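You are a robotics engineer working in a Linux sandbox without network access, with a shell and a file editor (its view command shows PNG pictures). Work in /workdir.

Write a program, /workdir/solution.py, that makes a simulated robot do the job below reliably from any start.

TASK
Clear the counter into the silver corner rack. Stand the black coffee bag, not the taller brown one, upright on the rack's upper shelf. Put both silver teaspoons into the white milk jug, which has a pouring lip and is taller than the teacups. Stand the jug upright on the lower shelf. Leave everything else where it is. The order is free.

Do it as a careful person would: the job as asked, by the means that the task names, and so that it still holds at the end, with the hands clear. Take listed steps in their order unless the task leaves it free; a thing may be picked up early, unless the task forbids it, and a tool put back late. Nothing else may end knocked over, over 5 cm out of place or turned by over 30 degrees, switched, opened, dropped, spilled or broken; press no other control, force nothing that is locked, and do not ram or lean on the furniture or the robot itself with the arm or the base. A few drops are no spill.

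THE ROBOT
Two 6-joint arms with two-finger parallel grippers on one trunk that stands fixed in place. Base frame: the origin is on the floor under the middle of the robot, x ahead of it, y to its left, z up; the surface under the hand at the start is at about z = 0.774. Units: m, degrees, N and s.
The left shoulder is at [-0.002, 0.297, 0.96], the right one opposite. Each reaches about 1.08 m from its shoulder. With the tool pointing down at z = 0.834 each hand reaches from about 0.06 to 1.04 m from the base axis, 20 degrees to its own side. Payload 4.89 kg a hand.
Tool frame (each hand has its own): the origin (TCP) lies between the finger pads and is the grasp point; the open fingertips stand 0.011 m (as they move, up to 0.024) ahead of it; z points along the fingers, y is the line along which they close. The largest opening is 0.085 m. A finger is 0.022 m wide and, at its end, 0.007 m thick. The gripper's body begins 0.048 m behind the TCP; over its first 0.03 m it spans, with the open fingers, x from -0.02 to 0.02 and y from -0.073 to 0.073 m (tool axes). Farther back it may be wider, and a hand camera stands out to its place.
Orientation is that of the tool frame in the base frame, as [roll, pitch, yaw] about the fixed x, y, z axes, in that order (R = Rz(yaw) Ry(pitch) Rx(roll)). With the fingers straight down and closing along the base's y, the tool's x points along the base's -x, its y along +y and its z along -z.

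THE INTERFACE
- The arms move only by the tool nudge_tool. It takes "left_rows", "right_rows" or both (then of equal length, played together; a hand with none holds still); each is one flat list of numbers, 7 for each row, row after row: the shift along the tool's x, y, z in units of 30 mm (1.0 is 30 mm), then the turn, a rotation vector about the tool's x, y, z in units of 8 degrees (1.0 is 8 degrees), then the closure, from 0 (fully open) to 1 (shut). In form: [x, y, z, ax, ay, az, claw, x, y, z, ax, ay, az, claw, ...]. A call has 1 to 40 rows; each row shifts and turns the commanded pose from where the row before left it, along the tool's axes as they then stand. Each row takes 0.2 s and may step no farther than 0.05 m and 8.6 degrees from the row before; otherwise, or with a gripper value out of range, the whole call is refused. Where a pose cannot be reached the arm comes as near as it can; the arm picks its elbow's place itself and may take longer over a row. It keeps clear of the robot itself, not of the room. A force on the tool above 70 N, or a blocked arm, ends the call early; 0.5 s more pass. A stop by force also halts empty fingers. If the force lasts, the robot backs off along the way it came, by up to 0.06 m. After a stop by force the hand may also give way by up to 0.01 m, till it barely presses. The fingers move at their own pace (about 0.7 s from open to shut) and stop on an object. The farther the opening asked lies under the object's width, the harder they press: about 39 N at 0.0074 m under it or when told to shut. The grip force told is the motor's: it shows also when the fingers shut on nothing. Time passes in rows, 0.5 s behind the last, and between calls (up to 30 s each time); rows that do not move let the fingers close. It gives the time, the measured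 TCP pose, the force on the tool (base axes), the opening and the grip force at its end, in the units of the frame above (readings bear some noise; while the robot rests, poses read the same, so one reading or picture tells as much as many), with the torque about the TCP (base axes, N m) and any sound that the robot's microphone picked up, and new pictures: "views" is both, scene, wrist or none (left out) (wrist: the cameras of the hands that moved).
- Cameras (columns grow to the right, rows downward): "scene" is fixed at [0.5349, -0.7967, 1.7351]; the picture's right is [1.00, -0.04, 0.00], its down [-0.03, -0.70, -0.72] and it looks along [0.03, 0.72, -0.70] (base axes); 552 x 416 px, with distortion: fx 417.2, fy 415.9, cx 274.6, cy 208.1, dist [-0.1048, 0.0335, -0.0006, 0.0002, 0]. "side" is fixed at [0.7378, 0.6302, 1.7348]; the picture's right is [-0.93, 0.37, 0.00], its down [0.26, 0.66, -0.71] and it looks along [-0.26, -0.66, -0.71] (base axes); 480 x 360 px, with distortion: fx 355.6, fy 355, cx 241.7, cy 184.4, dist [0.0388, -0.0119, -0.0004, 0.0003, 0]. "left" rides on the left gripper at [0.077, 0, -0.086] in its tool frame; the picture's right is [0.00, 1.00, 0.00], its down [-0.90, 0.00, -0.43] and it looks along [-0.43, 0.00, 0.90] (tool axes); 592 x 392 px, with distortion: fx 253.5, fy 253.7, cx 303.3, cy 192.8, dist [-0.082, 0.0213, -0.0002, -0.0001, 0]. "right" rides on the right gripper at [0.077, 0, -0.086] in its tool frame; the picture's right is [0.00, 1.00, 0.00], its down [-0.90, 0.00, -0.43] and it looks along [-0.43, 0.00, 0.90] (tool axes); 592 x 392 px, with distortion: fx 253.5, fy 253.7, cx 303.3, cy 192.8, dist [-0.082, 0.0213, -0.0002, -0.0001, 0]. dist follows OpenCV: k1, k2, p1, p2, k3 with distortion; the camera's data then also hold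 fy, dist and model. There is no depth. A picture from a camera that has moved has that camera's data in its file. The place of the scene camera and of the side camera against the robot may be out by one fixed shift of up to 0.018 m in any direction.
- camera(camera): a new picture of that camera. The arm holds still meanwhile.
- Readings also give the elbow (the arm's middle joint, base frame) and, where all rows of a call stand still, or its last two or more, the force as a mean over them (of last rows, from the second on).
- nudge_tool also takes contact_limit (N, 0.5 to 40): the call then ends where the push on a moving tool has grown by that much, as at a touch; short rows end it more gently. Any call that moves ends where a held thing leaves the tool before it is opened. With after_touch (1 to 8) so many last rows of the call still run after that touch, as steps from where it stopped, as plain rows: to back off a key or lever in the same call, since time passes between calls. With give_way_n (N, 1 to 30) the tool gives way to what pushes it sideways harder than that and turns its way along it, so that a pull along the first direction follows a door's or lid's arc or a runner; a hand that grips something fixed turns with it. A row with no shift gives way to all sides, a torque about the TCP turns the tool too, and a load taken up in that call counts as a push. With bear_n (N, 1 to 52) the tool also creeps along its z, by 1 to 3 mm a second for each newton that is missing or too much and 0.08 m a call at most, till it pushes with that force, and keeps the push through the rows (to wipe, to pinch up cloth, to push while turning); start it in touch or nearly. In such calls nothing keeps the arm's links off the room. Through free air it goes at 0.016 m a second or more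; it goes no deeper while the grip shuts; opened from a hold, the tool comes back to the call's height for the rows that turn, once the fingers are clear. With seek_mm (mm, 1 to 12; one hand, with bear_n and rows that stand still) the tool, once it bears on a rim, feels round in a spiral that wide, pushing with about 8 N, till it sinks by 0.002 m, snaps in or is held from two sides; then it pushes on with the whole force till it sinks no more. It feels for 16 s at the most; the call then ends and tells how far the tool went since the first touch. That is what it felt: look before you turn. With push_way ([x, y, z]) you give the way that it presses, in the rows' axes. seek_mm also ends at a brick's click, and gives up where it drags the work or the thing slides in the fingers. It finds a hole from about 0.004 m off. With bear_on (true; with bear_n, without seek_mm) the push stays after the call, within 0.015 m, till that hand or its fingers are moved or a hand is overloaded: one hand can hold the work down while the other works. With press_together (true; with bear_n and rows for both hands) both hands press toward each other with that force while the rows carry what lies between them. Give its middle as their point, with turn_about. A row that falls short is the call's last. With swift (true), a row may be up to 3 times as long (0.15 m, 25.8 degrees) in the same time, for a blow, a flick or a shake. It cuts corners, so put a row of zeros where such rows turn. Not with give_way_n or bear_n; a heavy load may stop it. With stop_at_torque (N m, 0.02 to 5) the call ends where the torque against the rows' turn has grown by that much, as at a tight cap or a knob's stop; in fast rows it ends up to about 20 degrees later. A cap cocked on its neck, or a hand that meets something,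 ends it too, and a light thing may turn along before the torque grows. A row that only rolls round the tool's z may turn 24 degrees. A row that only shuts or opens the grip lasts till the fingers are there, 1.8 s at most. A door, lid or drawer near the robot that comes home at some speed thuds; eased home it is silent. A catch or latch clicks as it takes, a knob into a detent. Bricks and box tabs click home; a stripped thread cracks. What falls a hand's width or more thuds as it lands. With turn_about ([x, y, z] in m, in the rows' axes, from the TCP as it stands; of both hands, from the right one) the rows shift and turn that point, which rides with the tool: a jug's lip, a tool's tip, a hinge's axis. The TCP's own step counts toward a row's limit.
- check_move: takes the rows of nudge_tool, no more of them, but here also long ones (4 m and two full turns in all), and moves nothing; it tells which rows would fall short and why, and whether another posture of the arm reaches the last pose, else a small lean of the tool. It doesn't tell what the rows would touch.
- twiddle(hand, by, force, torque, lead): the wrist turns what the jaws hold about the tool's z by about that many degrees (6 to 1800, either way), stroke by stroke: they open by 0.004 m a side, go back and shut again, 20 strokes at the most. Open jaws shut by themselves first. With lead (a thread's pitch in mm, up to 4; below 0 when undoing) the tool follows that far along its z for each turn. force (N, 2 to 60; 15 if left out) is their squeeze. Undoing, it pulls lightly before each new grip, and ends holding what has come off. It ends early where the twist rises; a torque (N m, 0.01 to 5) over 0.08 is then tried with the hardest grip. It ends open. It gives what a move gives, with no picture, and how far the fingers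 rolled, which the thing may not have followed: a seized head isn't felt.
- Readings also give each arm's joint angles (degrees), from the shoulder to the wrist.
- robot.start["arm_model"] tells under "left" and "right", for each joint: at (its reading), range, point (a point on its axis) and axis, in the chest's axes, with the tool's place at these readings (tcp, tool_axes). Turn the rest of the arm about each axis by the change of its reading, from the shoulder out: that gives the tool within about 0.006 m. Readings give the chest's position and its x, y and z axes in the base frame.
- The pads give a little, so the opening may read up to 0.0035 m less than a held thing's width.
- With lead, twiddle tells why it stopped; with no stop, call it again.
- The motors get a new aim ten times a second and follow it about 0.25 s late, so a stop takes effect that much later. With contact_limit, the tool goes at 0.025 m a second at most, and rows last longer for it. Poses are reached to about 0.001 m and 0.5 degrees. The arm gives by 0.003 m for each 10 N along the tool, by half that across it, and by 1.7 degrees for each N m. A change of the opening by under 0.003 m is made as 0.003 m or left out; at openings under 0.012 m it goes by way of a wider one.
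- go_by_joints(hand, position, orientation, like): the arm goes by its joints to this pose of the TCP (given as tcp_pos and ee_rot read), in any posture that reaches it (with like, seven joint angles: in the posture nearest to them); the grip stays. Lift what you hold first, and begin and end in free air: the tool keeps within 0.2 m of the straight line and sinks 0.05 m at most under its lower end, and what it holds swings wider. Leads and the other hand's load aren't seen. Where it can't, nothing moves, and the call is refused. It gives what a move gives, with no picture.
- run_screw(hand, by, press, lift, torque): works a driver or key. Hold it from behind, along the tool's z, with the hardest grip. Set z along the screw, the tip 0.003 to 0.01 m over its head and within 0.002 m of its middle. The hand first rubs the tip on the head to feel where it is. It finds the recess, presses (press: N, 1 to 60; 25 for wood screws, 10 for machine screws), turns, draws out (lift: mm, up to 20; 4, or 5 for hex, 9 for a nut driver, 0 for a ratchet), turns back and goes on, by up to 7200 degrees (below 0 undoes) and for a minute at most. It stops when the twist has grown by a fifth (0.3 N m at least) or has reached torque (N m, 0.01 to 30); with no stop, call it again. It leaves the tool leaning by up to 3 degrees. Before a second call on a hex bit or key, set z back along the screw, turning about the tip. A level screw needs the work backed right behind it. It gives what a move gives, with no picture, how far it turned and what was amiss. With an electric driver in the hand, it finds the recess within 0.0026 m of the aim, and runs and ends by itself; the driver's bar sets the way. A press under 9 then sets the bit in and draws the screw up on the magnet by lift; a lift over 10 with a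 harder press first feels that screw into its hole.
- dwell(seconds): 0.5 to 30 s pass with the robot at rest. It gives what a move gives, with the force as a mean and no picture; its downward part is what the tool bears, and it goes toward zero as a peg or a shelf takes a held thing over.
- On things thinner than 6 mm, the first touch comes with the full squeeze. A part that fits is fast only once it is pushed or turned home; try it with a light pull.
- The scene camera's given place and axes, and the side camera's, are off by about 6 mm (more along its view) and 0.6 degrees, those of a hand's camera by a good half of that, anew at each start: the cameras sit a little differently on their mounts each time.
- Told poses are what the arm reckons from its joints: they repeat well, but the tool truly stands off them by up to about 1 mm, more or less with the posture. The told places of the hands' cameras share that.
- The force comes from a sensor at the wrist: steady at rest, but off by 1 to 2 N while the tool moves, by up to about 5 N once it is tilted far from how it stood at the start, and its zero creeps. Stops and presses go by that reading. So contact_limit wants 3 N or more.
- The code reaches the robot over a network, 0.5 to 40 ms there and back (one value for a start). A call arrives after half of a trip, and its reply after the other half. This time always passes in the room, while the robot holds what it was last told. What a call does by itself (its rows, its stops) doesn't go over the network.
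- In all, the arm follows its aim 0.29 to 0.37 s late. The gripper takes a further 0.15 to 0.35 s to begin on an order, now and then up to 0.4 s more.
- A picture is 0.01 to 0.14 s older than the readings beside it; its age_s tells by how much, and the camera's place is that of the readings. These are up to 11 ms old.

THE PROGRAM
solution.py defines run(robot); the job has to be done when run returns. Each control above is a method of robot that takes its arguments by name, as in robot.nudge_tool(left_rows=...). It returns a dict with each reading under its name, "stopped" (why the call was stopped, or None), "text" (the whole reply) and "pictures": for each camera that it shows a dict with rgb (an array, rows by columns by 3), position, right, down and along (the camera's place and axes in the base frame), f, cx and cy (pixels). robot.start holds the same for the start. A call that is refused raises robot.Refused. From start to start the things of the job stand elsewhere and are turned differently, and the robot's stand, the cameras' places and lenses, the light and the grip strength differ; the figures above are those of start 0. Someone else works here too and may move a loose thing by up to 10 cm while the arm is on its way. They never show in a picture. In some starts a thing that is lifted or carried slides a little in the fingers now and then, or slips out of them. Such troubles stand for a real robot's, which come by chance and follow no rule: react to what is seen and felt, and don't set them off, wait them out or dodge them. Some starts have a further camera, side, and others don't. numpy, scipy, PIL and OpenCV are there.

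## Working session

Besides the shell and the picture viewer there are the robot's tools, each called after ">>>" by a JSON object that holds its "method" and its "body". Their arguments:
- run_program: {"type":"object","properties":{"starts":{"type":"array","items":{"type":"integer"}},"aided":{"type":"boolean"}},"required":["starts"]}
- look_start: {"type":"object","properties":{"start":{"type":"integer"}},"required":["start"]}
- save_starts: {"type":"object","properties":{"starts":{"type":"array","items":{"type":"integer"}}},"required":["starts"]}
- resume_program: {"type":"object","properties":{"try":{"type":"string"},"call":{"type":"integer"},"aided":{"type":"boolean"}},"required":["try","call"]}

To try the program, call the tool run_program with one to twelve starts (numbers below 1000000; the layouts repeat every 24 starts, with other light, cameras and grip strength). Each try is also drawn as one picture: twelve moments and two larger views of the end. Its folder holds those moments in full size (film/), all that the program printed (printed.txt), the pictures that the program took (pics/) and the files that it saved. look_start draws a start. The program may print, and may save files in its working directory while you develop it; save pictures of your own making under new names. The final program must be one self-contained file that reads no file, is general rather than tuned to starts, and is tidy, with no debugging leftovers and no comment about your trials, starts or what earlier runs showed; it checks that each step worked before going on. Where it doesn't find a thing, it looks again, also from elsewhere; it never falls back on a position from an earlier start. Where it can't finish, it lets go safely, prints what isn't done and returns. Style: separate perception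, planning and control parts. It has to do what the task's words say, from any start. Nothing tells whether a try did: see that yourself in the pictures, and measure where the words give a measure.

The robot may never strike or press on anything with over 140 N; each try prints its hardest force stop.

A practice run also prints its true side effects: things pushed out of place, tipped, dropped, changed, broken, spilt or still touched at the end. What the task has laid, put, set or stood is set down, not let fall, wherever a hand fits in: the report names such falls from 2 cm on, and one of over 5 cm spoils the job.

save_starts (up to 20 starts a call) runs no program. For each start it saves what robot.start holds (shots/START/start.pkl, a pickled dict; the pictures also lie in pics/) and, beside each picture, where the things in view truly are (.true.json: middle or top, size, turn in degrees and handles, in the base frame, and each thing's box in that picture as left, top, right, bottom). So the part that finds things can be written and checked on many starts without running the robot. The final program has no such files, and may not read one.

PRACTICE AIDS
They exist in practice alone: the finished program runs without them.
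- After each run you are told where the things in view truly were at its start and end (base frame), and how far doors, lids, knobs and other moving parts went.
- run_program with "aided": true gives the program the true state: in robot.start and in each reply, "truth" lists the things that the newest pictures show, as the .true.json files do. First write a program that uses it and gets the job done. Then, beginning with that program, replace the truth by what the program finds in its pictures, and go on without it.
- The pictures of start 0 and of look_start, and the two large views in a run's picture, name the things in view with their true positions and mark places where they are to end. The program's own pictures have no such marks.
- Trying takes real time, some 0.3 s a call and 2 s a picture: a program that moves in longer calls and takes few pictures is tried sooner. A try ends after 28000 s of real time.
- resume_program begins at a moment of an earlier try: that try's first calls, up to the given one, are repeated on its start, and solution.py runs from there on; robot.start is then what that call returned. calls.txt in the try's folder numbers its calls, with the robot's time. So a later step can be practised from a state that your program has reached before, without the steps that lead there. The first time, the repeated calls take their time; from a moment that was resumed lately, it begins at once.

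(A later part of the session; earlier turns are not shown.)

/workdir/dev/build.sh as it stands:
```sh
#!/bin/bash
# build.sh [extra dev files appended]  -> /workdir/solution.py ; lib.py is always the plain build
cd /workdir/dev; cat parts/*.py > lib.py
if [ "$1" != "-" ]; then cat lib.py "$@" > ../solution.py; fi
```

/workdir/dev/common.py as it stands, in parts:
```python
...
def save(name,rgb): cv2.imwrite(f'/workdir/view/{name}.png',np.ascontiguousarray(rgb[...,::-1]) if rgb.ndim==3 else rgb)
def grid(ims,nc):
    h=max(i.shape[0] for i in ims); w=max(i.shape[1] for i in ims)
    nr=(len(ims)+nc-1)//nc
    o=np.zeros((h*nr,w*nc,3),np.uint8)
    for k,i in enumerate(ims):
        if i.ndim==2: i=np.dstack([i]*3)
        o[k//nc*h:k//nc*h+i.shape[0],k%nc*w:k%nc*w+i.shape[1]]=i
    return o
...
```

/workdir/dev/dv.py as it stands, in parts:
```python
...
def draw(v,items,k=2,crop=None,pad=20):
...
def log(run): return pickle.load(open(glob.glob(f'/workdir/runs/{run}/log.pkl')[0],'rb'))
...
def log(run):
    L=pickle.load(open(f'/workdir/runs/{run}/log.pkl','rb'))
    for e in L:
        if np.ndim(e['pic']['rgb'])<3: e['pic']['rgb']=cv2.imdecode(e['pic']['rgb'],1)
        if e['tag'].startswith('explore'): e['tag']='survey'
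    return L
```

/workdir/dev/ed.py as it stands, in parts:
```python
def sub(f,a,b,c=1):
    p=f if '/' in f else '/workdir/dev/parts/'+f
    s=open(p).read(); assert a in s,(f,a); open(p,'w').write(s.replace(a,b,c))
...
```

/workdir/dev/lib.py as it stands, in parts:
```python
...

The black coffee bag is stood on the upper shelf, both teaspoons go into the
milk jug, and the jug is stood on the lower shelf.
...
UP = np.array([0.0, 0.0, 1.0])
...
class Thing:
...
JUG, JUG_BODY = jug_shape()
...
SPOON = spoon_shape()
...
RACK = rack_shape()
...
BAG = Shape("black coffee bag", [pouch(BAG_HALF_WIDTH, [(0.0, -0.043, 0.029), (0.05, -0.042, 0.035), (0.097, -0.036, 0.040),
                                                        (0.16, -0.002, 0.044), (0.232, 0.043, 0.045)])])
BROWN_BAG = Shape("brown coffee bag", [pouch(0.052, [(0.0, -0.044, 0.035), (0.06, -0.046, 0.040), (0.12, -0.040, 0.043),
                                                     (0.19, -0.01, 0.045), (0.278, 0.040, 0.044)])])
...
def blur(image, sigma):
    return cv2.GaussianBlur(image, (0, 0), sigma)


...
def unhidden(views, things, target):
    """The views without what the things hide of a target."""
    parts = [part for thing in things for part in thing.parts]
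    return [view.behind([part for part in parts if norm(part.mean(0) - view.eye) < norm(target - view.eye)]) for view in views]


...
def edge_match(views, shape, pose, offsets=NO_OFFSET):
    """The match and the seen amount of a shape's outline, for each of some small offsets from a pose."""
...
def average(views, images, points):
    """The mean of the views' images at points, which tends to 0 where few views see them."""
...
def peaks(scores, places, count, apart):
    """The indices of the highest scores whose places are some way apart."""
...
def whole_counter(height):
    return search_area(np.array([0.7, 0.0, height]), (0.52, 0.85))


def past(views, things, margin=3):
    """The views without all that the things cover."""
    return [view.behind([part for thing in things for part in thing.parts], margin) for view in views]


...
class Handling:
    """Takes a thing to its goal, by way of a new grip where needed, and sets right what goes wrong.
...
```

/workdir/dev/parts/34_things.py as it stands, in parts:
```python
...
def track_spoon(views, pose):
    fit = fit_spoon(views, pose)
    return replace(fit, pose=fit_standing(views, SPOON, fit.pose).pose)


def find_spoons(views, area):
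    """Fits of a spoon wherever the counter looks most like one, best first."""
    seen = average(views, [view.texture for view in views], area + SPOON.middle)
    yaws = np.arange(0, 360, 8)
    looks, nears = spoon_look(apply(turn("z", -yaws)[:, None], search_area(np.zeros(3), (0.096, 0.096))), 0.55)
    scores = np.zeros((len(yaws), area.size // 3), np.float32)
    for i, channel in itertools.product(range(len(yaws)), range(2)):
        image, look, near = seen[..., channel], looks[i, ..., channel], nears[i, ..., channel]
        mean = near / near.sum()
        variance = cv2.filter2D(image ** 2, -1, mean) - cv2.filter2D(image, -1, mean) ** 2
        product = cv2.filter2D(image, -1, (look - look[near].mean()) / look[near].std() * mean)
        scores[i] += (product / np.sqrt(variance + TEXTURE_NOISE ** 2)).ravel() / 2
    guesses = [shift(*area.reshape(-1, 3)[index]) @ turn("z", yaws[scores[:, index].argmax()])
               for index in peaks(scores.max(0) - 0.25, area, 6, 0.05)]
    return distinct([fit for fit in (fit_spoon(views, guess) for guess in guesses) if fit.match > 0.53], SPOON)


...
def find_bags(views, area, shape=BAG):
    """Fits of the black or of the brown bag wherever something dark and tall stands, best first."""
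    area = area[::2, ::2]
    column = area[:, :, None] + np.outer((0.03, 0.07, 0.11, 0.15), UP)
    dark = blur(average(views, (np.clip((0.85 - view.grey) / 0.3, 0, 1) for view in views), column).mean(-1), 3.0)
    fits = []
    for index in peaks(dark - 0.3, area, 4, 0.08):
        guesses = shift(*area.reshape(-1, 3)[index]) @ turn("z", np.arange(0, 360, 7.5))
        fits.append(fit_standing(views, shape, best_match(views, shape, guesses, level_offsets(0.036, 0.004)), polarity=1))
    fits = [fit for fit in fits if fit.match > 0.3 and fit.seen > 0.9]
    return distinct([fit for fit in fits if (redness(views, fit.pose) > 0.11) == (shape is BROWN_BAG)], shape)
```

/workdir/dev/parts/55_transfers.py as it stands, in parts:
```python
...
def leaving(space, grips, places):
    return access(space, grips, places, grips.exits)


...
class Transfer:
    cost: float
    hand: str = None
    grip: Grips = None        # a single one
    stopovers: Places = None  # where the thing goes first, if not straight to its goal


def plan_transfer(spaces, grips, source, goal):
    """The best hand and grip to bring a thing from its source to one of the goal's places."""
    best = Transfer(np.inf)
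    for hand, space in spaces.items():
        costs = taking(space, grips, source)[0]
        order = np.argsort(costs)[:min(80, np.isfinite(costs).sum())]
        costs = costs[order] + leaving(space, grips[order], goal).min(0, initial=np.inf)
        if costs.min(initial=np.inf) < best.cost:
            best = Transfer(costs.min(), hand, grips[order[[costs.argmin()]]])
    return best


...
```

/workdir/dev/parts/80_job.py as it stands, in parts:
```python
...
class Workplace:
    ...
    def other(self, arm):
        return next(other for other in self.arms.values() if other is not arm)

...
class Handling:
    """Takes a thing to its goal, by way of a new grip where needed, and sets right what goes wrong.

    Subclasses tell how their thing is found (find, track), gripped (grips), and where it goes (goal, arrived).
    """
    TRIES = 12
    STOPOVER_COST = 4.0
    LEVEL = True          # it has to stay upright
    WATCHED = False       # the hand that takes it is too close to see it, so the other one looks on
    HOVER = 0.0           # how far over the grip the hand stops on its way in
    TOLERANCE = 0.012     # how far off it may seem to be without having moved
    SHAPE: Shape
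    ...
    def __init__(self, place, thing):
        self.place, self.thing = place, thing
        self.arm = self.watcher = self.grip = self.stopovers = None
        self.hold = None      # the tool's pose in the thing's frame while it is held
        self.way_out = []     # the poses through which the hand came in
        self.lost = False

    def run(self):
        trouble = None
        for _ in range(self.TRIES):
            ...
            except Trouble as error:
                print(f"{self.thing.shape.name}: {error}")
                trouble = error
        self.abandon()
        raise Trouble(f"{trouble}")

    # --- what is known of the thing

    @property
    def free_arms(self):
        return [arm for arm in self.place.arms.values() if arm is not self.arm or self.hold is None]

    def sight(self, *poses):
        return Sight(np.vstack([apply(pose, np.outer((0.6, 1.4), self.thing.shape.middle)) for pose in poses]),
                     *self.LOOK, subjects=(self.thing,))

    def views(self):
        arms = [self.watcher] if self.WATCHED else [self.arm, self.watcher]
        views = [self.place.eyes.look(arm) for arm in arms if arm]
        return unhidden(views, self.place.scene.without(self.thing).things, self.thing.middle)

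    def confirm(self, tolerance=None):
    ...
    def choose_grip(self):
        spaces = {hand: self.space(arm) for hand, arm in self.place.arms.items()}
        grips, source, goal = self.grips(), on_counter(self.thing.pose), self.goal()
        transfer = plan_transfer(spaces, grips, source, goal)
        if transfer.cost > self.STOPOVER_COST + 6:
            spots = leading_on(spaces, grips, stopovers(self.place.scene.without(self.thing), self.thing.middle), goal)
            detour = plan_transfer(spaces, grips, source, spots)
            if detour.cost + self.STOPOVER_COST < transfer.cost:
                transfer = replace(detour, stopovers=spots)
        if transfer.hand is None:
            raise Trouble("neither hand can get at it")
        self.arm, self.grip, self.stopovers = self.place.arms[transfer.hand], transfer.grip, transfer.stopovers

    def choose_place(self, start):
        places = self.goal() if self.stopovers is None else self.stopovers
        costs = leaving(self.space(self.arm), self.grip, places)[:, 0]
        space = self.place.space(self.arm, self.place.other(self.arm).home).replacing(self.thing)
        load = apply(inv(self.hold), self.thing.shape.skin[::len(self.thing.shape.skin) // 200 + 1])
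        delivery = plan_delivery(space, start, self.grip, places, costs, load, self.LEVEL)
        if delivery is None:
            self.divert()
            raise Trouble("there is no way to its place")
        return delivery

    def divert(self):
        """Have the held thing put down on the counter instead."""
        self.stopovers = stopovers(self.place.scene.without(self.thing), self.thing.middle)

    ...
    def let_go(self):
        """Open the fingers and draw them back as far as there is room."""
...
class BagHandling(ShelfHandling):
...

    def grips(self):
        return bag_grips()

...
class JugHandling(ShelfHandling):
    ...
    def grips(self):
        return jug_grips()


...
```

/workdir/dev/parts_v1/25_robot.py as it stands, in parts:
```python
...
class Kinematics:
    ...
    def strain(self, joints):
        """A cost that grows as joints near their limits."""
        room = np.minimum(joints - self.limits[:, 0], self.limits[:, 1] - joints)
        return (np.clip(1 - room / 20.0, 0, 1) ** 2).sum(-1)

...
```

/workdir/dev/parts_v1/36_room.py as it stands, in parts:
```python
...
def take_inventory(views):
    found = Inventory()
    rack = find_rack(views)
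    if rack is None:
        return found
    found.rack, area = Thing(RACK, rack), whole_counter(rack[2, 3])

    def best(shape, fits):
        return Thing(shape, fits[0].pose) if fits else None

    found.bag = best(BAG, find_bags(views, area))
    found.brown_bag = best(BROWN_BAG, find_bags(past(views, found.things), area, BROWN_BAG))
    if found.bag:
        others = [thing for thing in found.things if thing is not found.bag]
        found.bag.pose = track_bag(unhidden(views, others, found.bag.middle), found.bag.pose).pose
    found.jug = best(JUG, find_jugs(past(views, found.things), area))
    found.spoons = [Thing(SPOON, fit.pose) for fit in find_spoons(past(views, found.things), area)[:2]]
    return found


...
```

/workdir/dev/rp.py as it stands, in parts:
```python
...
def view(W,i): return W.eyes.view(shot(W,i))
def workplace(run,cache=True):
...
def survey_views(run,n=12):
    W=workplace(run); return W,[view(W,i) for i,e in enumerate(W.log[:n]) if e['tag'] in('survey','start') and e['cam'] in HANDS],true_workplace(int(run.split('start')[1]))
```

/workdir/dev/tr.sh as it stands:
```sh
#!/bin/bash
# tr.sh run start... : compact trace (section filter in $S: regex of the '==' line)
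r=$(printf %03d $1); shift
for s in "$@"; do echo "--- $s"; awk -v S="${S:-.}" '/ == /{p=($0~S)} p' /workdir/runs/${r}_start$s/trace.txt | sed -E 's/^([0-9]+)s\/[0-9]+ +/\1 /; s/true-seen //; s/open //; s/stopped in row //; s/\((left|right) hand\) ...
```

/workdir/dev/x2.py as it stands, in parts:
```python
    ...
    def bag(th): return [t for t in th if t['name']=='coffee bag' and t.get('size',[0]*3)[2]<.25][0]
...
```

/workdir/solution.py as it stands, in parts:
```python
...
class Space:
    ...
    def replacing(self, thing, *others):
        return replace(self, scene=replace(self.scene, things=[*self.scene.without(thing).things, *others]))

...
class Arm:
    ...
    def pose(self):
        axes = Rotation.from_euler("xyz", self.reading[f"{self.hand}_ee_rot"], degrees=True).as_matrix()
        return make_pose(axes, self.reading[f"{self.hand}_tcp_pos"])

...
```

```bash
cd /workdir/dev; export OMP_NUM_THREADS=1; sed -i 's/fit.match > 0.53/fit.match > 0.61/' parts/34_things.py; ./build.sh -; cat >> rp.py <<'E'
exec(open('/workdir/dev/tracing.py').read().split("def _say")[1].split('\n',1)[1].split('class _Robot')[0]); _S={}
SH={'corner rack':RACK,'brown coffee bag':BROWN_BAG,'black coffee bag':BAG,'milk jug':JUG,'teaspoon':SPOON}
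def seen(W,*ids):
    """views as Handling.views gives them, and the expected pose"""
    e=W.log[ids[-1]]; _S['truth']=e['truth']; th=Thing(SH[e['what']],e['expect'])
    return unhidden([view(W,i) for i in ids],[Thing(SH[n],p) for n,p in e['things'] if not np.allclose(p,th.pose)],th.middle),th.pose
versus=_versus
E
cat > t36.py <<'E'
from rp import *
for run in sys.argv[1:]:
    W=workplace(run); out=[]
    for i,e in enumerate(W.log):
        if e['what']=='teaspoon' and e['tag']=='take':
            V,P=seen(W,i); f=track_spoon(V,P); out.append(f"#{i} {f.match:.2f}"+versus(SPOON,f.pose).split('tilt')[0][9:].replace('.','').replace('  ',' ').replace(' yaw ',''))
    print(run,*out,flush=True)
E
python t36.py 009_start{0,4} 010_start{5,6,11,14}
```

```text
009_start0 #19 0.76 [ 2 -0 -2]-1  #20 0.74 [ 2 -0 -2]-1  #21 0.68 [ 3 -0 -2]-1  #22 0.60 [ 4 -0 -2]-1  #27 0.75 [ 2 -0 -2]-1  #28 0.70 [ 2 0 -2]-1  #29 0.65 [ 3 1 -2]-3  #30 0.60 [ 2 -2 -2]3  #37 0.76 [ 1 0 -2]-1  #38 0.75 [-1 0 -2]-1  #39 0.61 [ 0 -0 -2]-0  #40 0.56 [-2 3 -2]-4 
009_start4 #19 0.77 [ 2 -1 1]-0  #20 0.75 [ 1 -1 1]-1  #21 0.69 [ 2 -1 1]-0  #22 0.64 [ 2 -1 1]-0  #27 0.77 [0 1 1]-0  #28 0.71 [1 1 1]-0  #29 0.65 [ 4 -0 1]2  #30 0.60 [ 1 -1 1]3  #34 0.79 [-0 1 2]2  #35 0.74 [0 1 2]1  #36 0.72 [-0 2 2]-0  #37 0.60 [1 2 2]-1  #41 0.79 [-0 2 2]2  #42 0.75 [-0 2 2]1  #43 0.71 [0 2 2]-0  #44 0.61 [1 3 2]-1  #51 0.74 [ 1 -0 1]-1  #52 0.70 [ 1 -0 1]-1  #53 -0.02 [50 40 1]7  #57 0.77 [3 0 1]-0  #58 0.74 [2 1 1]-0  #59 0.65 [4 0 1]-0  #60 0.58 [3 2 1]-2 
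010_start5 #19 0.76 [ 1 0 -0]0  #20 0.72 [ 1 1 -0]-0  #21 0.72 [ 1 0 -0]0  #22 0.64 [ 0 -0 -0]-0  #27 0.73 [ 1 0 -0]0  #28 0.70 [ 1 -0 -0]1  #29 0.67 [ 1 -1 -0]2  #30 0.60 [ 0 -2 -0]3  #37 0.74 [ 2 -1 -0]0  #38 0.67 [ 1 -0 -0]1  #39 0.64 [ 3 -2 -0]3  #40 0.59 [ 2 -3 -0]4 
010_start6 #19 0.74 [1 0 1]1  #20 0.70 [1 0 1]0  #21 0.66 [ 1 -2 1]3  #22 0.61 [ 0 -2 1]3  #29 0.74 [3 1 1]-1  #30 0.69 [2 1 1]-1  #31 0.65 [ 1 -2 1]3  #32 0.60 [ 2 -2 1]3 
010_start11 #19 0.72 [ 2 -1 -2]1  #20 0.69 [ 2 -0 -2]1  #21 0.66 [ 2 -2 -2]4  #22 0.62 [ 2 -2 -2]4  #29 0.77 [ 3 -0 -2]-0  #30 0.72 [ 3 0 -2]-1  #31 0.66 [ 3 0 -2]-1  #32 0.63 [ 1 -2 -2]4 
010_start14 #19 0.74 [-1 -1 -1]-1  #20 0.72 [-2 -0 -1]-1  #21 0.63 [-2 -1 -1]-2  #22 0.55 [ 1 -0 -1]-3  #27 0.77 [ 2 -1 -1]0  #28 0.74 [ 1 -1 -1]0  #29 0.65 [ 0 -2 -1]3  #30 0.58 [ 1 1 -1]-3  #37 0.78 [ 1 -0 -1]-1  #38 0.73 [ 3 0 -1]-1  #39 0.66 [ 6 -0 -1]-2  #40 0.60 [ 4 -3 -1]3 
```

```bash
cd /workdir/dev; export OMP_NUM_THREADS=1; cat > t37.py <<'E'
from rp import *
W,V,T=survey_views('011_start19'); P=T.found.bag.pose
print(edge_match(V,BAG,P), [round(edge_match([v],BAG,P)[0][0],2).item() for v in V])
area=whole_counter(W.scene.counter)[::2,::2]
column = area[:, :, None] + np.outer((0.03, 0.07, 0.11, 0.15), UP)
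for VV in (V,unhidden(V,[W.found.rack],T.found.bag.middle),past(V,[W.found.rack])):
  dark = blur(average(VV, (np.clip((0.85 - view.grey) / 0.3, 0, 1) for view in VV), column).mean(-1), 3.0)
  print([(round(float(dark.ravel()[i]),2),(area.reshape(-1,3)[i]-P[:3,3])[:2].round(3).tolist()) for i in peaks(dark-.3,area,6,.08)])
ims=[draw(v,[(BAG,P,(255,0,0))],1,220,25) for v in V[2:]+[view(W,22),view(W,25)]]
save('sheet',grid(ims,6))
E
python t37.py; sed -n 13,22p ../runs/011_start19/trace.txt | cut -c1-150
```

```text
(array([0.5434]), array([6.2103])) [0.5, 0.0, 0.54, 0.0, 0.29, 0.5, 0.14, 0.0, 0.51, 0.6, 0.6, 0.68]
[(0.94, [0.021, -0.211]), (0.84, [0.099, -0.229]), (0.83, [-0.375, 0.743]), (0.82, [-0.603, -0.637]), (0.82, [-0.015, 0.017]), (0.8, [0.075, -0.151])]
[(0.96, [0.033, -0.205]), (0.95, [-0.009, 0.023]), (0.93, [0.069, 0.041]), (0.89, [0.087, -0.145]), (0.89, [0.111, -0.223]), (0.85, [0.123, 0.101])]
[(0.96, [0.033, -0.205]), (0.95, [-0.021, 0.017]), (0.94, [0.057, 0.035]), (0.89, [0.087, -0.145]), (0.89, [0.111, -0.223]), (0.86, [0.117, 0.089])]
125s/217    #22 track_bag 0.36/0.5 moved 15 true-seen [  5. -14.  -1.] yaw -5 tilt 0/0
125s/217   TROUBLE it is not where it was expected in take
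140s/230    #25 find_bags ['0.63/2.5 [ 0.953 -0.129  0.769] 6']
140s/230    #25 track_bag 0.65/2.5 moved 0 true-seen [-1.  1. -1.] yaw -2 tilt 0/0
140s/231   plan right 1.7 [ 0.906 -0.102 -0.41 ]
154s/239    #26 track_bag 0.35/0.5 moved 14 true-seen [  4. -11.  -1.] yaw -1 tilt 0/0
154s/239   TROUBLE it is not where it was expected in take
164s/249    #29 find_bags ['0.63/2.5 [ 0.953 -0.129  0.769] 5']
164s/249    #29 track_bag 0.64/2.5 moved 0 true-seen [-1.  1. -1.] yaw -2 tilt 0/0
164s/250   plan right 1.7 [ 0.906 -0.102 -0.41 ]
```

View /workdir/view/sheet.png

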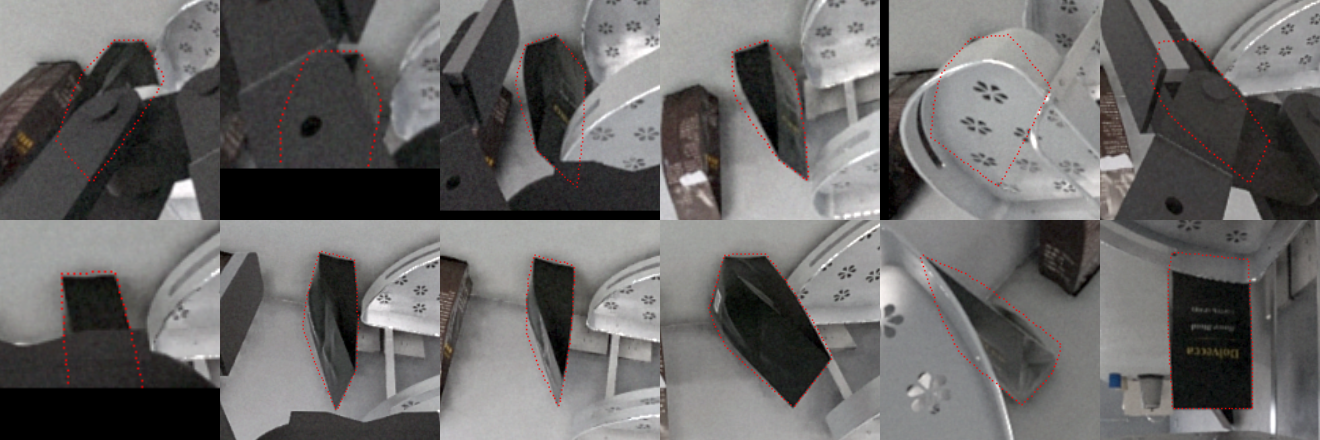

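```bash
cd /workdir/dev; export OMP_NUM_THREADS=1; python - <<'E'
from ed import *
sub('34_things.py','peaks(dark - 0.3, area, 4, 0.08)','peaks(dark - 0.3, area, 7, 0.08)')
sub('36_room.py','find_bags(views, area))','find_bags(past(views, found.things), area))')
sub('25_robot.py','return (np.clip(1 - room / 20.0, 0, 1) ** 2).sum(-1)','return np.maximum(3 / np.maximum(room - 3, 0.01) - 0.18, 0).sum(-1)')
sub('55_transfers.py','''    grip: Grips = None        # a single one
''','''    grip: int = None
''')
sub('55_transfers.py','grips[order[[costs.argmin()]]])','order[costs.argmin()])')
sub('80_job.py','''        self.lost = False

    def run''','''        self.lost = False
        self.grips, self.choice = self.possible_grips(), None

    def run''')
sub('80_job.py','def grips(self):','def possible_grips(self):',-1)
sub('80_job.py','gripped (grips)','gripped (possible_grips)')
sub('80_job.py','self.arm = self.watcher = self.grip = self.stopovers','self.arm = self.watcher = self.stopovers')
sub('80_job.py','= self.grips(), on_counter','= self.grips, on_counter')
sub('80_job.py','''        self.arm, self.grip, self.stopovers = self.place.arms[transfer.hand], transfer.grip, transfer.stopovers
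''','''        self.arm, self.choice, self.stopovers = self.place.arms[transfer.hand], transfer.grip, transfer.stopovers
        self.grips.costs[self.choice] += 0.5    # so that other grips get their turn if this one keeps failing
''')
sub('80_job.py','''    @property
    def free_arms''','''    @property
    def grip(self):
        return self.grips[[self.choice]]

    @property
    def free_arms''')
sub('80_job.py','''        costs = leaving(self.space(self.arm), self.grip, places)[:, 0]
        space = self.place.space(self.arm, self.place.other(self.arm).home).replacing(self.thing)
''','''        costs = leaving(self.space(self.arm), self.grip, places)[:, 0]
        space = Handling.space(self, self.arm)
''')
sub('80_job.py','''        if delivery is None:
            self.divert()
''','''        if delivery is None:
            self.grips.costs[self.choice] += 10
            self.divert()
            if self.thing.pose[2, 3] < self.place.scene.counter + 0.005:
                self.let_go()
''')
E
./build.sh tracing.py; python -c "import ast;ast.parse(open('../solution.py').read())"
```

```text
(no output)
```

>>> {"method": "run_program", "body": {"starts": [2,3,6,7,8,9,13,19,20,21], "aided": true}}

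```text
start 2: the program ran to its end; ended at 414 s after 180 calls; force stops 0; side effects: none; picture: runs/014_start2/film.png
truly, at the start (base frame, m): coffee bag middle [0.864, -0.322, 0.894], turned -80.0 degrees; corner rack upper shelf top [0.918, 0.123, 1.042], turned -92.0 degrees; teaspoon middle [0.339, 0.056, 0.785], turned 150.0 degrees; milk jug middle [0.6, 0.27, 0.828], turned -159.0 degrees; teaspoon middle [0.334, 0.278, 0.785], turned 100.0 degrees; corner rack lower shelf top [0.918, 0.123, 0.792], turned -92.0 degrees
truly, at the end (base frame, m): coffee bag middle [0.891, 0.143, 1.156]; corner rack upper shelf top [0.918, 0.123, 1.042], turned -92.0 degrees; teaspoon middle [0.873, 0.077, 0.862], turned 67.0 degrees; milk jug middle [0.885, 0.105, 0.842], turned 73.0 degrees; teaspoon middle [0.875, 0.069, 0.865], turned 76.0 degrees; corner rack lower shelf top [0.918, 0.123, 0.792], turned -92.0 degrees
truly, parts that move: kitchen scale tare button slides from 0 (shut) to 2 (open) mm: -0 at the start, -0 to -0 on the way, -0 at the end
Done: the black coffee bag on the upper shelf.
teaspoon: it is not where it was expected
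Done: the first teaspoon in the jug.
Done: the second teaspoon in the jug.
Done: the jug on the lower shelf.

start 3: the program ran to its end; ended at 461 s after 213 calls; force stops 0; side effects: none; picture: runs/014_start3/film.png
truly, at the start (base frame, m): coffee bag middle [0.821, -0.385, 0.888], turned 131.0 degrees; corner rack upper shelf top [0.89, -0.121, 1.036], turned -94.0 degrees; teaspoon middle [0.434, -0.046, 0.779], turned 151.0 degrees; milk jug middle [0.639, -0.021, 0.822], turned -94.0 degrees; teaspoon middle [0.405, 0.069, 0.779], turned 14.0 degrees; corner rack lower shelf top [0.89, -0.121, 0.786], turned -94.0 degrees
truly, at the end (base frame, m): coffee bag middle [0.885, -0.14, 1.15]; corner rack upper shelf top [0.89, -0.121, 1.036], turned -94.0 degrees; teaspoon middle [0.434, -0.046, 0.779], turned 151.0 degrees; milk jug middle [0.864, -0.128, 0.836], turned 25.0 degrees; teaspoon middle [0.861, -0.129, 0.86], turned -139.0 degrees; corner rack lower shelf top [0.89, -0.121, 0.786], turned -94.0 degrees
truly, parts that move: kitchen scale tare button slides from 0 (shut) to 2 (open) mm: -0 at the start, -0 to -0 on the way, -0 at the end
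Done: the black coffee bag on the upper shelf.
teaspoon: it is not where it was expected
teaspoon: it is not between the fingers
Done: the first teaspoon in the jug.
teaspoon: neither hand can get at it
teaspoon: neither hand can get at it
teaspoon: neither hand can get at it
teaspoon: neither hand can get at it
teaspoon: neither hand can get at it
teaspoon: neither hand can get at it
teaspoon: neither hand can get at it
teaspoon: neither hand can get at it
teaspoon: neither hand can get at it
teaspoon: neither hand can get at it
teaspoon: neither hand can get at it
teaspoon: neither hand can get at it
teaspoon: neither hand can get at it
teaspoon: neither hand can get at it
teaspoon: neither hand can get at it
teaspoon: neither hand can get at it
Not done: the second teaspoon in the jug (neither hand can get at it).
Done: the jug on the lower shelf.

start 6: the program ran to its end; ended at 324 s after 138 calls; force stops 0; side effects: none; picture: runs/014_start6/film.png
truly, at the start (base frame, m): coffee bag middle [0.833, -0.299, 0.881], turned 7.0 degrees; corner rack upper shelf top [0.853, 0.032, 1.029], turned -86.0 degrees; teaspoon middle [0.365, -0.139, 0.773], turned -155.0 degrees; milk jug middle [0.525, 0.043, 0.815], turned -15.0 degrees; teaspoon middle [0.366, 0.34, 0.773], turned 144.0 degrees; corner rack lower shelf top [0.853, 0.032, 0.779], turned -86.0 degrees
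truly, at the end (base frame, m): coffee bag middle [0.842, 0.051, 1.143]; corner rack upper shelf top [0.859, 0.037, 1.029], turned -85.0 degrees; teaspoon middle [0.799, -0.012, 0.848], turned 24.0 degrees; milk jug middle [0.829, -0.012, 0.829], turned 5.0 degrees; teaspoon middle [0.816, -0.029, 0.854], turned 107.0 degrees; corner rack lower shelf top [0.859, 0.037, 0.779], turned -85.0 degrees
truly, parts that move: kitchen scale tare button slides from 0 (shut) to 2 (open) mm: -0 at the start, -0 to -0 on the way, -0 at the end
Done: the black coffee bag on the upper shelf.
Done: the first teaspoon in the jug.
Done: the second teaspoon in the jug.
Done: the jug on the lower shelf.

start 7: the program ran to its end; ended at 1212 s after 576 calls; force stops 0; side effects: coffee bag black tipped; coffee bag black was dropped, not set down; coffee bag was let fall 54 cm into its place; picture: runs/014_start7/film.png
truly, at the start (base frame, m): coffee bag middle [0.822, -0.268, 0.896], turned 163.0 degrees; corner rack upper shelf top [0.85, -0.021, 1.043], turned -92.0 degrees; teaspoon middle [0.384, -0.17, 0.787], turned -98.0 degrees; milk jug middle [0.571, 0.023, 0.83], turned 59.0 degrees; teaspoon middle [0.361, 0.075, 0.787], turned -127.0 degrees; corner rack lower shelf top [0.85, -0.021, 0.793], turned -92.0 degrees
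truly, at the end (base frame, m): coffee bag middle [0.481, -0.318, 0.829]; corner rack upper shelf top [0.859, -0.037, 1.043], turned -102.0 degrees; teaspoon middle [0.822, -0.071, 0.866], turned 128.0 degrees; milk jug middle [0.819, -0.042, 0.843], turned 69.0 degrees; teaspoon middle [0.361, 0.075, 0.787], turned -127.0 degrees; corner rack lower shelf top [0.859, -0.037, 0.793], turned -102.0 degrees
truly, parts that move: kitchen scale tare button slides from 0 (shut) to 2 (open) mm: -0 at the start, -0 to -0 on the way, -0 at the end
black coffee bag: it is not where it was expected
black coffee bag: it is nowhere to be seen
black coffee bag: it is not where it was expected
black coffee bag: it is not where it was expected
black coffee bag: it is not where it was expected
black coffee bag: it is not where it was expected
black coffee bag: it is not where it was expected
black coffee bag: it is not where it was expected
black coffee bag: it is not where it was expected
black coffee bag: it is not where it was expected
black coffee bag: it is not where it was expected
black coffee bag: it is not where it was expected
Not done: the black coffee bag on the upper shelf (it is not where it was expected).
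teaspoon: it is not between the fingers
Done: the first teaspoon in the jug.
teaspoon: neither hand can get at it
teaspoon: neither hand can get at it
teaspoon: neither hand can get at it
teaspoon: neither hand can get at it
teaspoon: neither hand can get at it
teaspoon: neither hand can get at it
teaspoon: neither hand can get at it
teaspoon: neither hand can get at it
teaspoon: neither hand can get at it
teaspoon: neither hand can get at it
teaspoon: neither hand can get at it
teaspoon: neither hand can get at it
teaspoon: neither hand can get at it
teaspoon: neither hand can get at it
teaspoon: neither hand can get at it
teaspoon: neither hand can get at it
Not done: the second teaspoon in the jug (neither hand can get at it).
Done: the jug on the lower shelf.

start 8: the program ran to its end; ended at 962 s after 474 calls; force stops 0; side effects: none; picture: runs/014_start8/film.png
truly, at the start (base frame, m): coffee bag middle [0.895, -0.448, 0.896], turned 95.0 degrees; corner rack upper shelf top [1.024, -0.226, 1.044], turned -129.0 degrees; teaspoon middle [0.531, 0.008, 0.787], turned -54.0 degrees; milk jug middle [0.851, 0.03, 0.83], turned 36.0 degrees; teaspoon middle [0.946, 0.483, 0.787], turned -37.0 degrees; corner rack lower shelf top [1.024, -0.226, 0.794], turned -129.0 degrees
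truly, at the end (base frame, m): coffee bag middle [1.017, -0.246, 1.157]; corner rack upper shelf top [1.024, -0.226, 1.044], turned -129.0 degrees; teaspoon middle [0.744, -0.132, 0.841], turned 54.0 degrees; milk jug middle [0.789, -0.105, 0.846], turned 30.0 degrees; teaspoon middle [0.753, -0.141, 0.842], turned 48.0 degrees; corner rack lower shelf top [1.024, -0.226, 0.794], turned -129.0 degrees
truly, parts that move: crockery cupboard door turns from 0 (shut) to 90 (open) degrees: 0 at the start, 0 to 0 on the way, 0 at the end; kitchen scale tare button slides from 0 (shut) to 2 (open) mm: -0 at the start, -0 to -0 on the way, -0 at the end
Done: the black coffee bag on the upper shelf.
Done: the first teaspoon in the jug.
Done: the second teaspoon in the jug.
milk jug: stopped in row 10 (right hand): the held thing left the tool; the commanded pose is now the measured one
milk jug: it is nowhere to be seen
milk jug: it is nowhere to be seen
milk jug: it is nowhere to be seen
milk jug: it is nowhere to be seen
milk jug: it is nowhere to be seen
milk jug: it is nowhere to be seen
milk jug: it is nowhere to be seen
milk jug: it is nowhere to be seen
milk jug: it is nowhere to be seen
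milk jug: it is nowhere to be seen
milk jug: it is nowhere to be seen
Not done: the jug on the lower shelf (it is nowhere to be seen).

start 9: the program ran to its end; ended at 525 s after 224 calls; force stops 0; side effects: none; picture: runs/014_start9/film.png
truly, at the start (base frame, m): coffee bag middle [0.804, -0.339, 0.891], turned 93.0 degrees; corner rack upper shelf top [0.833, -0.039, 1.039], turned -92.0 degrees; teaspoon middle [0.254, -0.25, 0.783], turned -149.0 degrees; milk jug middle [0.495, -0.035, 0.825], turned 169.0 degrees; teaspoon middle [0.288, 0.085, 0.783], turned -92.0 degrees; corner rack lower shelf top [0.833, -0.039, 0.789], turned -92.0 degrees
truly, at the end (base frame, m): coffee bag middle [0.804, -0.339, 0.891], turned 93.0 degrees; corner rack upper shelf top [0.833, -0.039, 1.039], turned -92.0 degrees; teaspoon middle [0.791, -0.089, 0.86], turned 82.0 degrees; milk jug middle [0.797, -0.058, 0.839], turned 70.0 degrees; teaspoon middle [0.784, -0.095, 0.863], turned 75.0 degrees; corner rack lower shelf top [0.833, -0.039, 0.789], turned -92.0 degrees
truly, parts that move: kitchen scale tare button slides from 0 (shut) to 2 (open) mm: -0 at the start, -0 to -0 on the way, -0 at the end
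black coffee bag: neither hand can get at it
black coffee bag: neither hand can get at it
black coffee bag: neither hand can get at it
black coffee bag: neither hand can get at it
black coffee bag: neither hand can get at it
black coffee bag: neither hand can get at it
black coffee bag: neither hand can get at it
black coffee bag: neither hand can get at it
black coffee bag: neither hand can get at it
black coffee bag: neither hand can get at it
black coffee bag: neither hand can get at it
black coffee bag: neither hand can get at it
Not done: the black coffee bag on the upper shelf (neither hand can get at it).
Done: the first teaspoon in the jug.
Done: the second teaspoon in the jug.
milk jug: stopped in row 7 (right hand): the force on the tool changed by as much as was asked; the commanded pose now lies on the row's line, as far along as the tool got
Done: the jug on the lower shelf.

start 13: the program ran to its end; ended at 382 s after 162 calls; force stops 0; side effects: none; picture: runs/014_start13/film.png
truly, at the start (base frame, m): coffee bag middle [0.949, -0.295, 0.882], turned 59.0 degrees; corner rack upper shelf top [0.885, -0.047, 1.03], turned -91.0 degrees; teaspoon middle [0.311, -0.098, 0.773], turned 10.0 degrees; milk jug middle [0.569, 0.033, 0.816], turned 92.0 degrees; teaspoon middle [0.435, 0.402, 0.773], turned 131.0 degrees; corner rack lower shelf top [0.885, -0.047, 0.78], turned -91.0 degrees
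truly, at the end (base frame, m): coffee bag middle [0.871, -0.039, 1.144]; corner rack upper shelf top [0.885, -0.047, 1.03], turned -91.0 degrees; teaspoon middle [0.841, -0.101, 0.852], turned 75.0 degrees; milk jug middle [0.851, -0.066, 0.83], turned 73.0 degrees; teaspoon middle [0.842, -0.096, 0.851], turned 75.0 degrees; corner rack lower shelf top [0.885, -0.047, 0.78], turned -91.0 degrees
truly, parts that move: kitchen scale tare button slides from 0 (shut) to 2 (open) mm: -0 at the start, -0 to -0 on the way, -0 at the end
Done: the black coffee bag on the upper shelf.
Done: the first teaspoon in the jug.
Done: the second teaspoon in the jug.
Done: the jug on the lower shelf.

start 19: the program ran to its end; ended at 441 s after 193 calls; force stops 0; side effects: none; picture: runs/014_start19/film.png
truly, at the start (base frame, m): coffee bag middle [0.952, -0.128, 0.884], turned 3.0 degrees; corner rack upper shelf top [0.882, 0.092, 1.032], turned -85.0 degrees; teaspoon middle [0.396, -0.207, 0.776], turned 12.0 degrees; milk jug middle [0.594, 0.111, 0.818], turned 72.0 degrees; teaspoon middle [0.365, 0.169, 0.776], turned -167.0 degrees; corner rack lower shelf top [0.882, 0.092, 0.782], turned -85.0 degrees
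truly, at the end (base frame, m): coffee bag middle [0.865, 0.1, 1.146]; corner rack upper shelf top [0.882, 0.092, 1.032], turned -85.0 degrees; teaspoon middle [0.844, 0.04, 0.853], turned 66.0 degrees; milk jug middle [0.853, 0.069, 0.832], turned 74.0 degrees; teaspoon middle [0.844, 0.033, 0.854], turned 72.0 degrees; corner rack lower shelf top [0.882, 0.092, 0.782], turned -85.0 degrees
Done: the black coffee bag on the upper shelf.
Done: the first teaspoon in the jug.
teaspoon: stopped in row 5 (left hand): the held thing left the tool; the commanded pose is now the measured one
Done: the second teaspoon in the jug.
Done: the jug on the lower shelf.

start 20: the program ran to its end; ended at 967 s after 486 calls; force stops 0; side effects: coffee bag black tipped; coffee bag black on the floor; coffee bag black was dropped, not set down; picture: runs/014_start20/film.png
truly, at the start (base frame, m): coffee bag middle [0.832, -0.69, 0.898], turned 114.0 degrees; corner rack upper shelf top [1.044, -0.474, 1.046], turned -141.0 degrees; teaspoon middle [0.849, -0.089, 0.789], turned -26.0 degrees; milk jug middle [0.831, -0.232, 0.832], turned -64.0 degrees; teaspoon middle [0.994, 0.257, 0.789], turned -169.0 degrees; corner rack lower shelf top [1.044, -0.474, 0.796], turned -141.0 degrees
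truly, at the end (base frame, m): coffee bag middle [0.345, 0.001, 0.038]; corner rack upper shelf top [1.044, -0.474, 1.046], turned -141.0 degrees; teaspoon middle [0.997, -0.461, 0.868], turned -163.0 degrees; milk jug middle [1.003, -0.478, 0.846], turned -34.0 degrees; teaspoon middle [1.004, -0.466, 0.87], turned -173.0 degrees; corner rack lower shelf top [1.044, -0.474, 0.796], turned -141.0 degrees
truly, parts that move: kitchen scale tare button slides from 0 (shut) to 2 (open) mm: -0 at the start, -0 to -0 on the way, -0 at the end
black coffee bag: it is not where it was expected
black coffee bag: it is nowhere to be seen
black coffee bag: it is not where it was expected
black coffee bag: it is nowhere to be seen
black coffee bag: it is not where it was expected
black coffee bag: it is nowhere to be seen
black coffee bag: it is nowhere to be seen
black coffee bag: it is not where it was expected
black coffee bag: it is nowhere to be seen
black coffee bag: it is nowhere to be seen
black coffee bag: it is not where it was expected
black coffee bag: neither hand can get at it
Not done: the black coffee bag on the upper shelf (neither hand can get at it).
Done: the first teaspoon in the jug.
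Done: the second teaspoon in the jug.
Done: the jug on the lower shelf.

start 21: the program ran to its end; ended at 650 s after 281 calls; force stops 0; side effects: milk jug tipped; picture: runs/014_start21/film.png
truly, at the start (base frame, m): coffee bag middle [0.872, -0.233, 0.898], turned -87.0 degrees; corner rack upper shelf top [0.867, 0.116, 1.045], turned -84.0 degrees; teaspoon middle [0.397, 0.009, 0.789], turned 175.0 degrees; milk jug middle [0.559, 0.085, 0.832], turned 133.0 degrees; teaspoon middle [0.348, 0.457, 0.789], turned 50.0 degrees; corner rack lower shelf top [0.867, 0.116, 0.795], turned -84.0 degrees
truly, at the end (base frame, m): coffee bag middle [0.872, -0.233, 0.898], turned -87.0 degrees; corner rack upper shelf top [0.849, 0.102, 1.045], turned -87.0 degrees; teaspoon middle [0.53, 0.197, 0.795], turned 60.0 degrees; milk jug middle [0.522, 0.244, 0.811], turned 146.0 degrees; teaspoon middle [0.522, 0.203, 0.792], turned 71.0 degrees; corner rack lower shelf top [0.849, 0.102, 0.795], turned -87.0 degrees
truly, parts that move: kitchen scale tare button slides from 0 (shut) to 2 (open) mm: -0 at the start, -0 to -0 on the way, -0 at the end
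her hand can get at it
black coffee bag: neither hand can get at it
Not done: the black coffee bag on the upper shelf (neither hand can get at it).
Done: the first teaspoon in the jug.
Done: the second teaspoon in the jug.
milk jug: stopped in row 8 (right hand): the force on the tool changed by as much as was asked; the commanded pose now lies on the row's line, as far along as the tool got
milk jug: stopped in row 11 (right hand): the force on the tool changed by as much as was asked; the commanded pose now lies on the row's line, as far along as the tool got
milk jug: stopped in row 11 (right hand): the force on the tool changed by as much as was asked; the commanded pose now lies on the row's line, as far along as the tool got
milk jug: stopped in row 10 (right hand): the force on the tool changed by as much as was asked; the commanded pose now lies on the row's line, as far along as the tool got
milk jug: stopped in row 9 (right hand): the force on the tool changed by as much as was asked; the commanded pose now lies on the row's line, as far along as the tool got
milk jug: stopped in row 10 (right hand): the force on the tool changed by as much as was asked; the commanded pose now lies on the row's line, as far along as the tool got
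milk jug: stopped in row 12 (right hand): the force on the tool changed by as much as was asked; the commanded pose now lies on the row's line, as far along as the tool got
milk jug: stopped in row 12 (right hand): the force on the tool changed by as much as was asked; the commanded pose now lies on the row's line, as far along as the tool got
milk jug: stopped in row 11 (right hand): the force on the tool changed by as much as was asked; the commanded pose now lies on the row's line, as far along as the tool got
milk jug: stopped in row 11 (right hand): the force on the tool changed by as much as was asked; the commanded pose now lies on the row's line, as far along as the tool got
milk jug: stopped in row 11 (right hand): the force on the tool changed by as much as was asked; the commanded pose now lies on the row's line, as far along as the tool got
milk jug: stopped in row 11 (right hand): the force on the tool changed by as much as was asked; the commanded pose now lies on the row's line, as far along as the tool got
Not done: the jug on the lower shelf (stopped in row 11 (right hand): the force on the tool changed by as much as was asked; the commanded pose now lies on the row's line, as far along as the tool got).
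```

```bash
cd /workdir/dev; for s in 7 20; do S=bag W=170 ./tr.sh 14 $s | head -22; done; S=bag W=170 X='bag 0.* moved [0-9] |delivery' ./tr.sh 14 2 3 6 8 13 19
```

```text
--- 7
39 == black coffee bag
39 trace error Traceback (most recent call last):
 File "solution.py", line 2218, in g
 try: after(r,*a)
 ~~~~~^^^^^^
 File "solution.py", line 2234, in <lambda>
 _wrap(_G,'plan_transfer',lambda t,*a:_say(' plan',t.hand,round(t.cost,1),'' if t.grip is None else t.grip.poses[0][:3,2]))
 ^^^^^^^^^^^^
AttributeError: 'numpy.int64' object has no attribute 'poses'
73 #12 bag 0.57/0.7 moved 1 [1 3 -0] yaw 1
80 #13 bag 0.57/0.7 moved 1 [1 1 -0] yaw 1
82 #14 bag 0.55/0.6 moved 1 [1 3 -0] yaw 1
84 #15 bag 0.52/0.5 moved 3 [-1 3 -0] yaw 1
86 #16 bag 0.57/0.5 moved 4 [-1 14 -2] yaw 2 top 0.228
90 grip 7.9 30 Fz 1.4
90 delivery (([0.85 , -0.022, 1.043]), -137, 3)
100 grip 6.7 29 Fz -3.0
109 grip 6.0 29 Fz -2.0
109 #17 held 0.46/0.9 [2 -2 3 2 11 1] [-5 10 1.] yaw 11 tilt None/11 top 0.233
119 stop 20 touch[-0.2, 2.1, 0.7] 0.0289
120 grip 5.4 29 Fz 0.7
--- 20
39 == black coffee bag
39 trace error Traceback (most recent call last):
 File "solution.py", line 2218, in g
 try: after(r,*a)
 ~~~~~^^^^^^
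 File "solution.py", line 2234, in <lambda>
 _wrap(_G,'plan_transfer',lambda t,*a:_say(' plan',t.hand,round(t.cost,1),'' if t.grip is None else t.grip.poses[0][:3,2]))
 ^^^^^^^^^^^^
AttributeError: 'numpy.int64' object has no attribute 'poses'
73 #12 bag 0.64/1.0 moved 7 [3 -5 -0] yaw 6
80 #13 bag 0.64/0.7 moved 10 [4 -8 -0] yaw 8
83 #14 bag 0.58/0.6 moved 8 [1 -5 -0] yaw 6
85 #15 bag 0.49/0.5 moved 6 [2 -4 -0] yaw 3
87 #16 bag 0.55/0.5 moved 7 [-4 13 -2] yaw 7 top 0.228
91 grip 7.2 30 Fz -0.1
91 delivery (([1.042, -0.473, 1.046]), 144, 3)
101 grip 6.7 30 Fz -4.6
108 grip 5.9 30 Fz -4.5
108 #17 held 0.62/0.7 [-13 1 8 -3 0 2] [-8 11 6.] yaw 8 top 0.241
119 stop 24 touch[1.9, -0.5, -2.1] 0.0292
120 grip 5.1 29 Fz -2.3
--- 2
38 == black coffee bag
38 trace error Traceback (most recent call last):
 File "solution.py", line 2218, in g
 try: after(r,*a)
 ~~~~~^^^^^^
 File "solution.py", line 2234, in <lambda>
 _wrap(_G,'plan_transfer',lambda t,*a:_say(' plan',t.hand,round(t.cost,1),'' if t.grip is None else t.grip.poses[0][:3,2]))
 ^^^^^^^^^^^^
AttributeError: 'numpy.int64' object has no attribute 'poses'

87 #16 bag 0.56/0.6 moved 17 [17 21 -2] yaw 0 top 0.228
91 grip 7.8 30 Fz 0.6
105 grip 6.8 30 Fz -3.9
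116 grip 6.5 29 Fz -4.9
116 #17 held 0.52/0.8 [3 1 4 -1 9 0] [4 12 2.] yaw -5 tilt None/9 top 0.235
126 stop 22 touch[3.9, 1.8, -1.9] 0.0292
127 grip 5.7 29 Fz -1.9
127 down dz -4.6 0.0292
134 #18 bag 0.41/0.9 moved 15 [-4 13 -1] yaw -4 top 0.228
--- 3
39 == black coffee bag
39 trace error Traceback (most recent call last):
 File "solution.py", line 2218, in g
 try: after(r,*a)
 ~~~~~^^^^^^
 File "solution.py", line 2234, in <lambda>
 _wrap(_G,'plan_transfer',lambda t,*a:_say(' plan',t.hand,round(t.cost,1),'' if t.grip is None else t.grip.poses[0][:3,2]))
 ^^^^^^^^^^^^
AttributeError: 'numpy.int64' object has no attribute 'poses'

80 #13 bag 0.58/0.5 moved 15 [-14 -0 -1] yaw 1
82 #14 bag 0.53/0.5 moved 15 [-14 0 -1] yaw 1
85 #15 bag 0.52/0.5 moved 14 [-13 1 -1] yaw 1
87 #16 bag 0.65/0.5 moved 11 [-9 11 -3] yaw 0 top 0.227
91 grip 8.0 30 Fz -1.0
107 grip 7.4 30 Fz -5.3
114 grip 6.6 30 Fz -4.7
114 #17 held 0.62/0.8 [-3 2 6 -1 -7 2] [-3 11 2.] yaw 8 tilt None/7 top 0.236
124 stop 22 touch[-1.4, 0.8, -2.9] 0.0297
125 grip 6.2 30 Fz -3.1
125 down dz -5.2 0.0297
--- 6
42 == black coffee bag
42 trace error Traceback (most recent call last):
 File "solution.py", line 2218, in g
 try: after(r,*a)
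 ~~~~~^^^^^^
 File "solution.py", line 2234, in <lambda>
 _wrap(_G,'plan_transfer',lambda t,*a:_say(' plan',t.hand,round(t.cost,1),'' if t.grip is None else t.grip.poses[0][:3,2]))
 ^^^^^^^^^^^^
AttributeError: 'numpy.int64' object has no attribute 'poses'

92 #16 bag 0.54/0.7 moved 12 [5 4 -3] yaw -0 top 0.228
96 grip 7.9 30 Fz 0.4
105 grip 6.4 30 Fz -4.0
113 grip 5.4 30 Fz -3.7
113 #17 held 0.78/0.8 [1 -0 4 0 7 1] [2 9 -0.] yaw -8 tilt None/7 top 0.236
122 stop 17 touch[-1.5, 0.4, -0.7] 0.0295
123 grip 5.9 30 Fz -0.6
123 down dz -1.2 0.0295
--- 8
41 == black coffee bag
41 trace error Traceback (most recent call last):
 File "solution.py", line 2218, in g
 try: after(r,*a)
 ~~~~~^^^^^^
 File "solution.py", line 2234, in <lambda>
 _wrap(_G,'plan_transfer',lambda t,*a:_say(' plan',t.hand,round(t.cost,1),'' if t.grip is None else t.grip.poses[0][:3,2]))
 ^^^^^^^^^^^^
AttributeError: 'numpy.int64' object has no attribute 'poses'

41 trace error Traceback (most recent call last):
 File "solution.py", line 2218, in g
 try: after(r,*a)
 ~~~~~^^^^^^
 File "solution.py", line 2234, in <lambda>
 _wrap(_G,'plan_transfer',lambda t,*a:_say(' plan',t.hand,round(t.cost,1),'' if t.grip is None else t.grip.poses[0][:3,2]))
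 ^^^^^^^^^^^^
AttributeError: 'numpy.int64' object has no attribute 'poses'

90 #16 bag 0.69/0.3 moved 16 [-11 5 -2] yaw 1 top 0.228
102 grip 4.4 14 Fz 0.9
114 grip 3.7 14 Fz -3.0
122 grip 3.9 14 Fz -2.6
122 #17 held 0.43/0.9 [4 -1 6 0 11 1] [-6 6 2.] yaw 14 tilt None/11 top 0.240
132 stop 20 touch[-2.0, 0.8, -0.1] 0.0144
133 grip 3.6 14 Fz -0.3
133 down dz -3.6 0.0144
--- 13
40 == black coffee bag
40 trace error Traceback (most recent call last):
 File "solution.py", line 2218, in g
 try: after(r,*a)
 ~~~~~^^^^^^
 File "solution.py", line 2234, in <lambda>
 _wrap(_G,'plan_transfer',lambda t,*a:_say(' plan',t.hand,round(t.cost,1),'' if t.grip is None else t.grip.poses[0][:3,2]))
 ^^^^^^^^^^^^
AttributeError: 'numpy.int64' object has no attribute 'poses'

84 #15 bag 0.60/0.4 moved 17 [-5 3 -3] yaw -8 top 0.228
90 grip 8.0 29 Fz 4.4
99 grip 5.7 29 Fz -0.7
107 grip 5.5 29 Fz 0.3
107 #17 held 0.59/0.7 [-8 -1 11 -1 -8 1] [3 11 4.] yaw -8 tilt None/8 top 0.237
118 stop 24 touch[-2.1, -1.0, 2.9] 0.0289
120 grip 5.2 29 Fz 2.6
120 down dz -10.0 0.0289
127 #18 bag 0.55/0.9 moved 16 [1 -1 -4] yaw 1 top 0.225
--- 19
39 == black coffee bag
39 trace error Traceback (most recent call last):
 File "solution.py", line 2218, in g
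 try: after(r,*a)
 ~~~~~^^^^^^
 File "solution.py", line 2234, in <lambda>
 _wrap(_G,'plan_transfer',lambda t,*a:_say(' plan',t.hand,round(t.cost,1),'' if t.grip is None else t.grip.poses[0][:3,2]))
 ^^^^^^^^^^^^
AttributeError: 'numpy.int64' object has no attribute 'poses'

72 #12 bag 0.40/0.1 moved 18 [-20 -9 -0] yaw -6
80 #13 bag 0.40/0.1 moved 17 [-20 -9 -0] yaw -6
82 #14 bag 0.40/0.1 moved 17 [-20 -9 -0] yaw -5
85 #15 bag 0.40/0.1 moved 17 [-20 -9 -0] yaw -6
87 #16 bag 0.07/0.0 moved 15 [-14 8 -2] yaw 1 top 0.228
91 grip 8.3 30 Fz -3.5
99 grip 8.5 30 Fz -7.3
108 grip 7.5 29 Fz -4.5
108 #17 held 0.80/0.8 [3 -0 6 0 5 1] [1 13 2.] yaw -7 tilt None/5 top 0.237
118 stop 19 touch[-2.2, 0.8, -0.9] 0.0293
122 grip 7.0 23 Fz -1.4
122 down dz -2.3 0.0233
```

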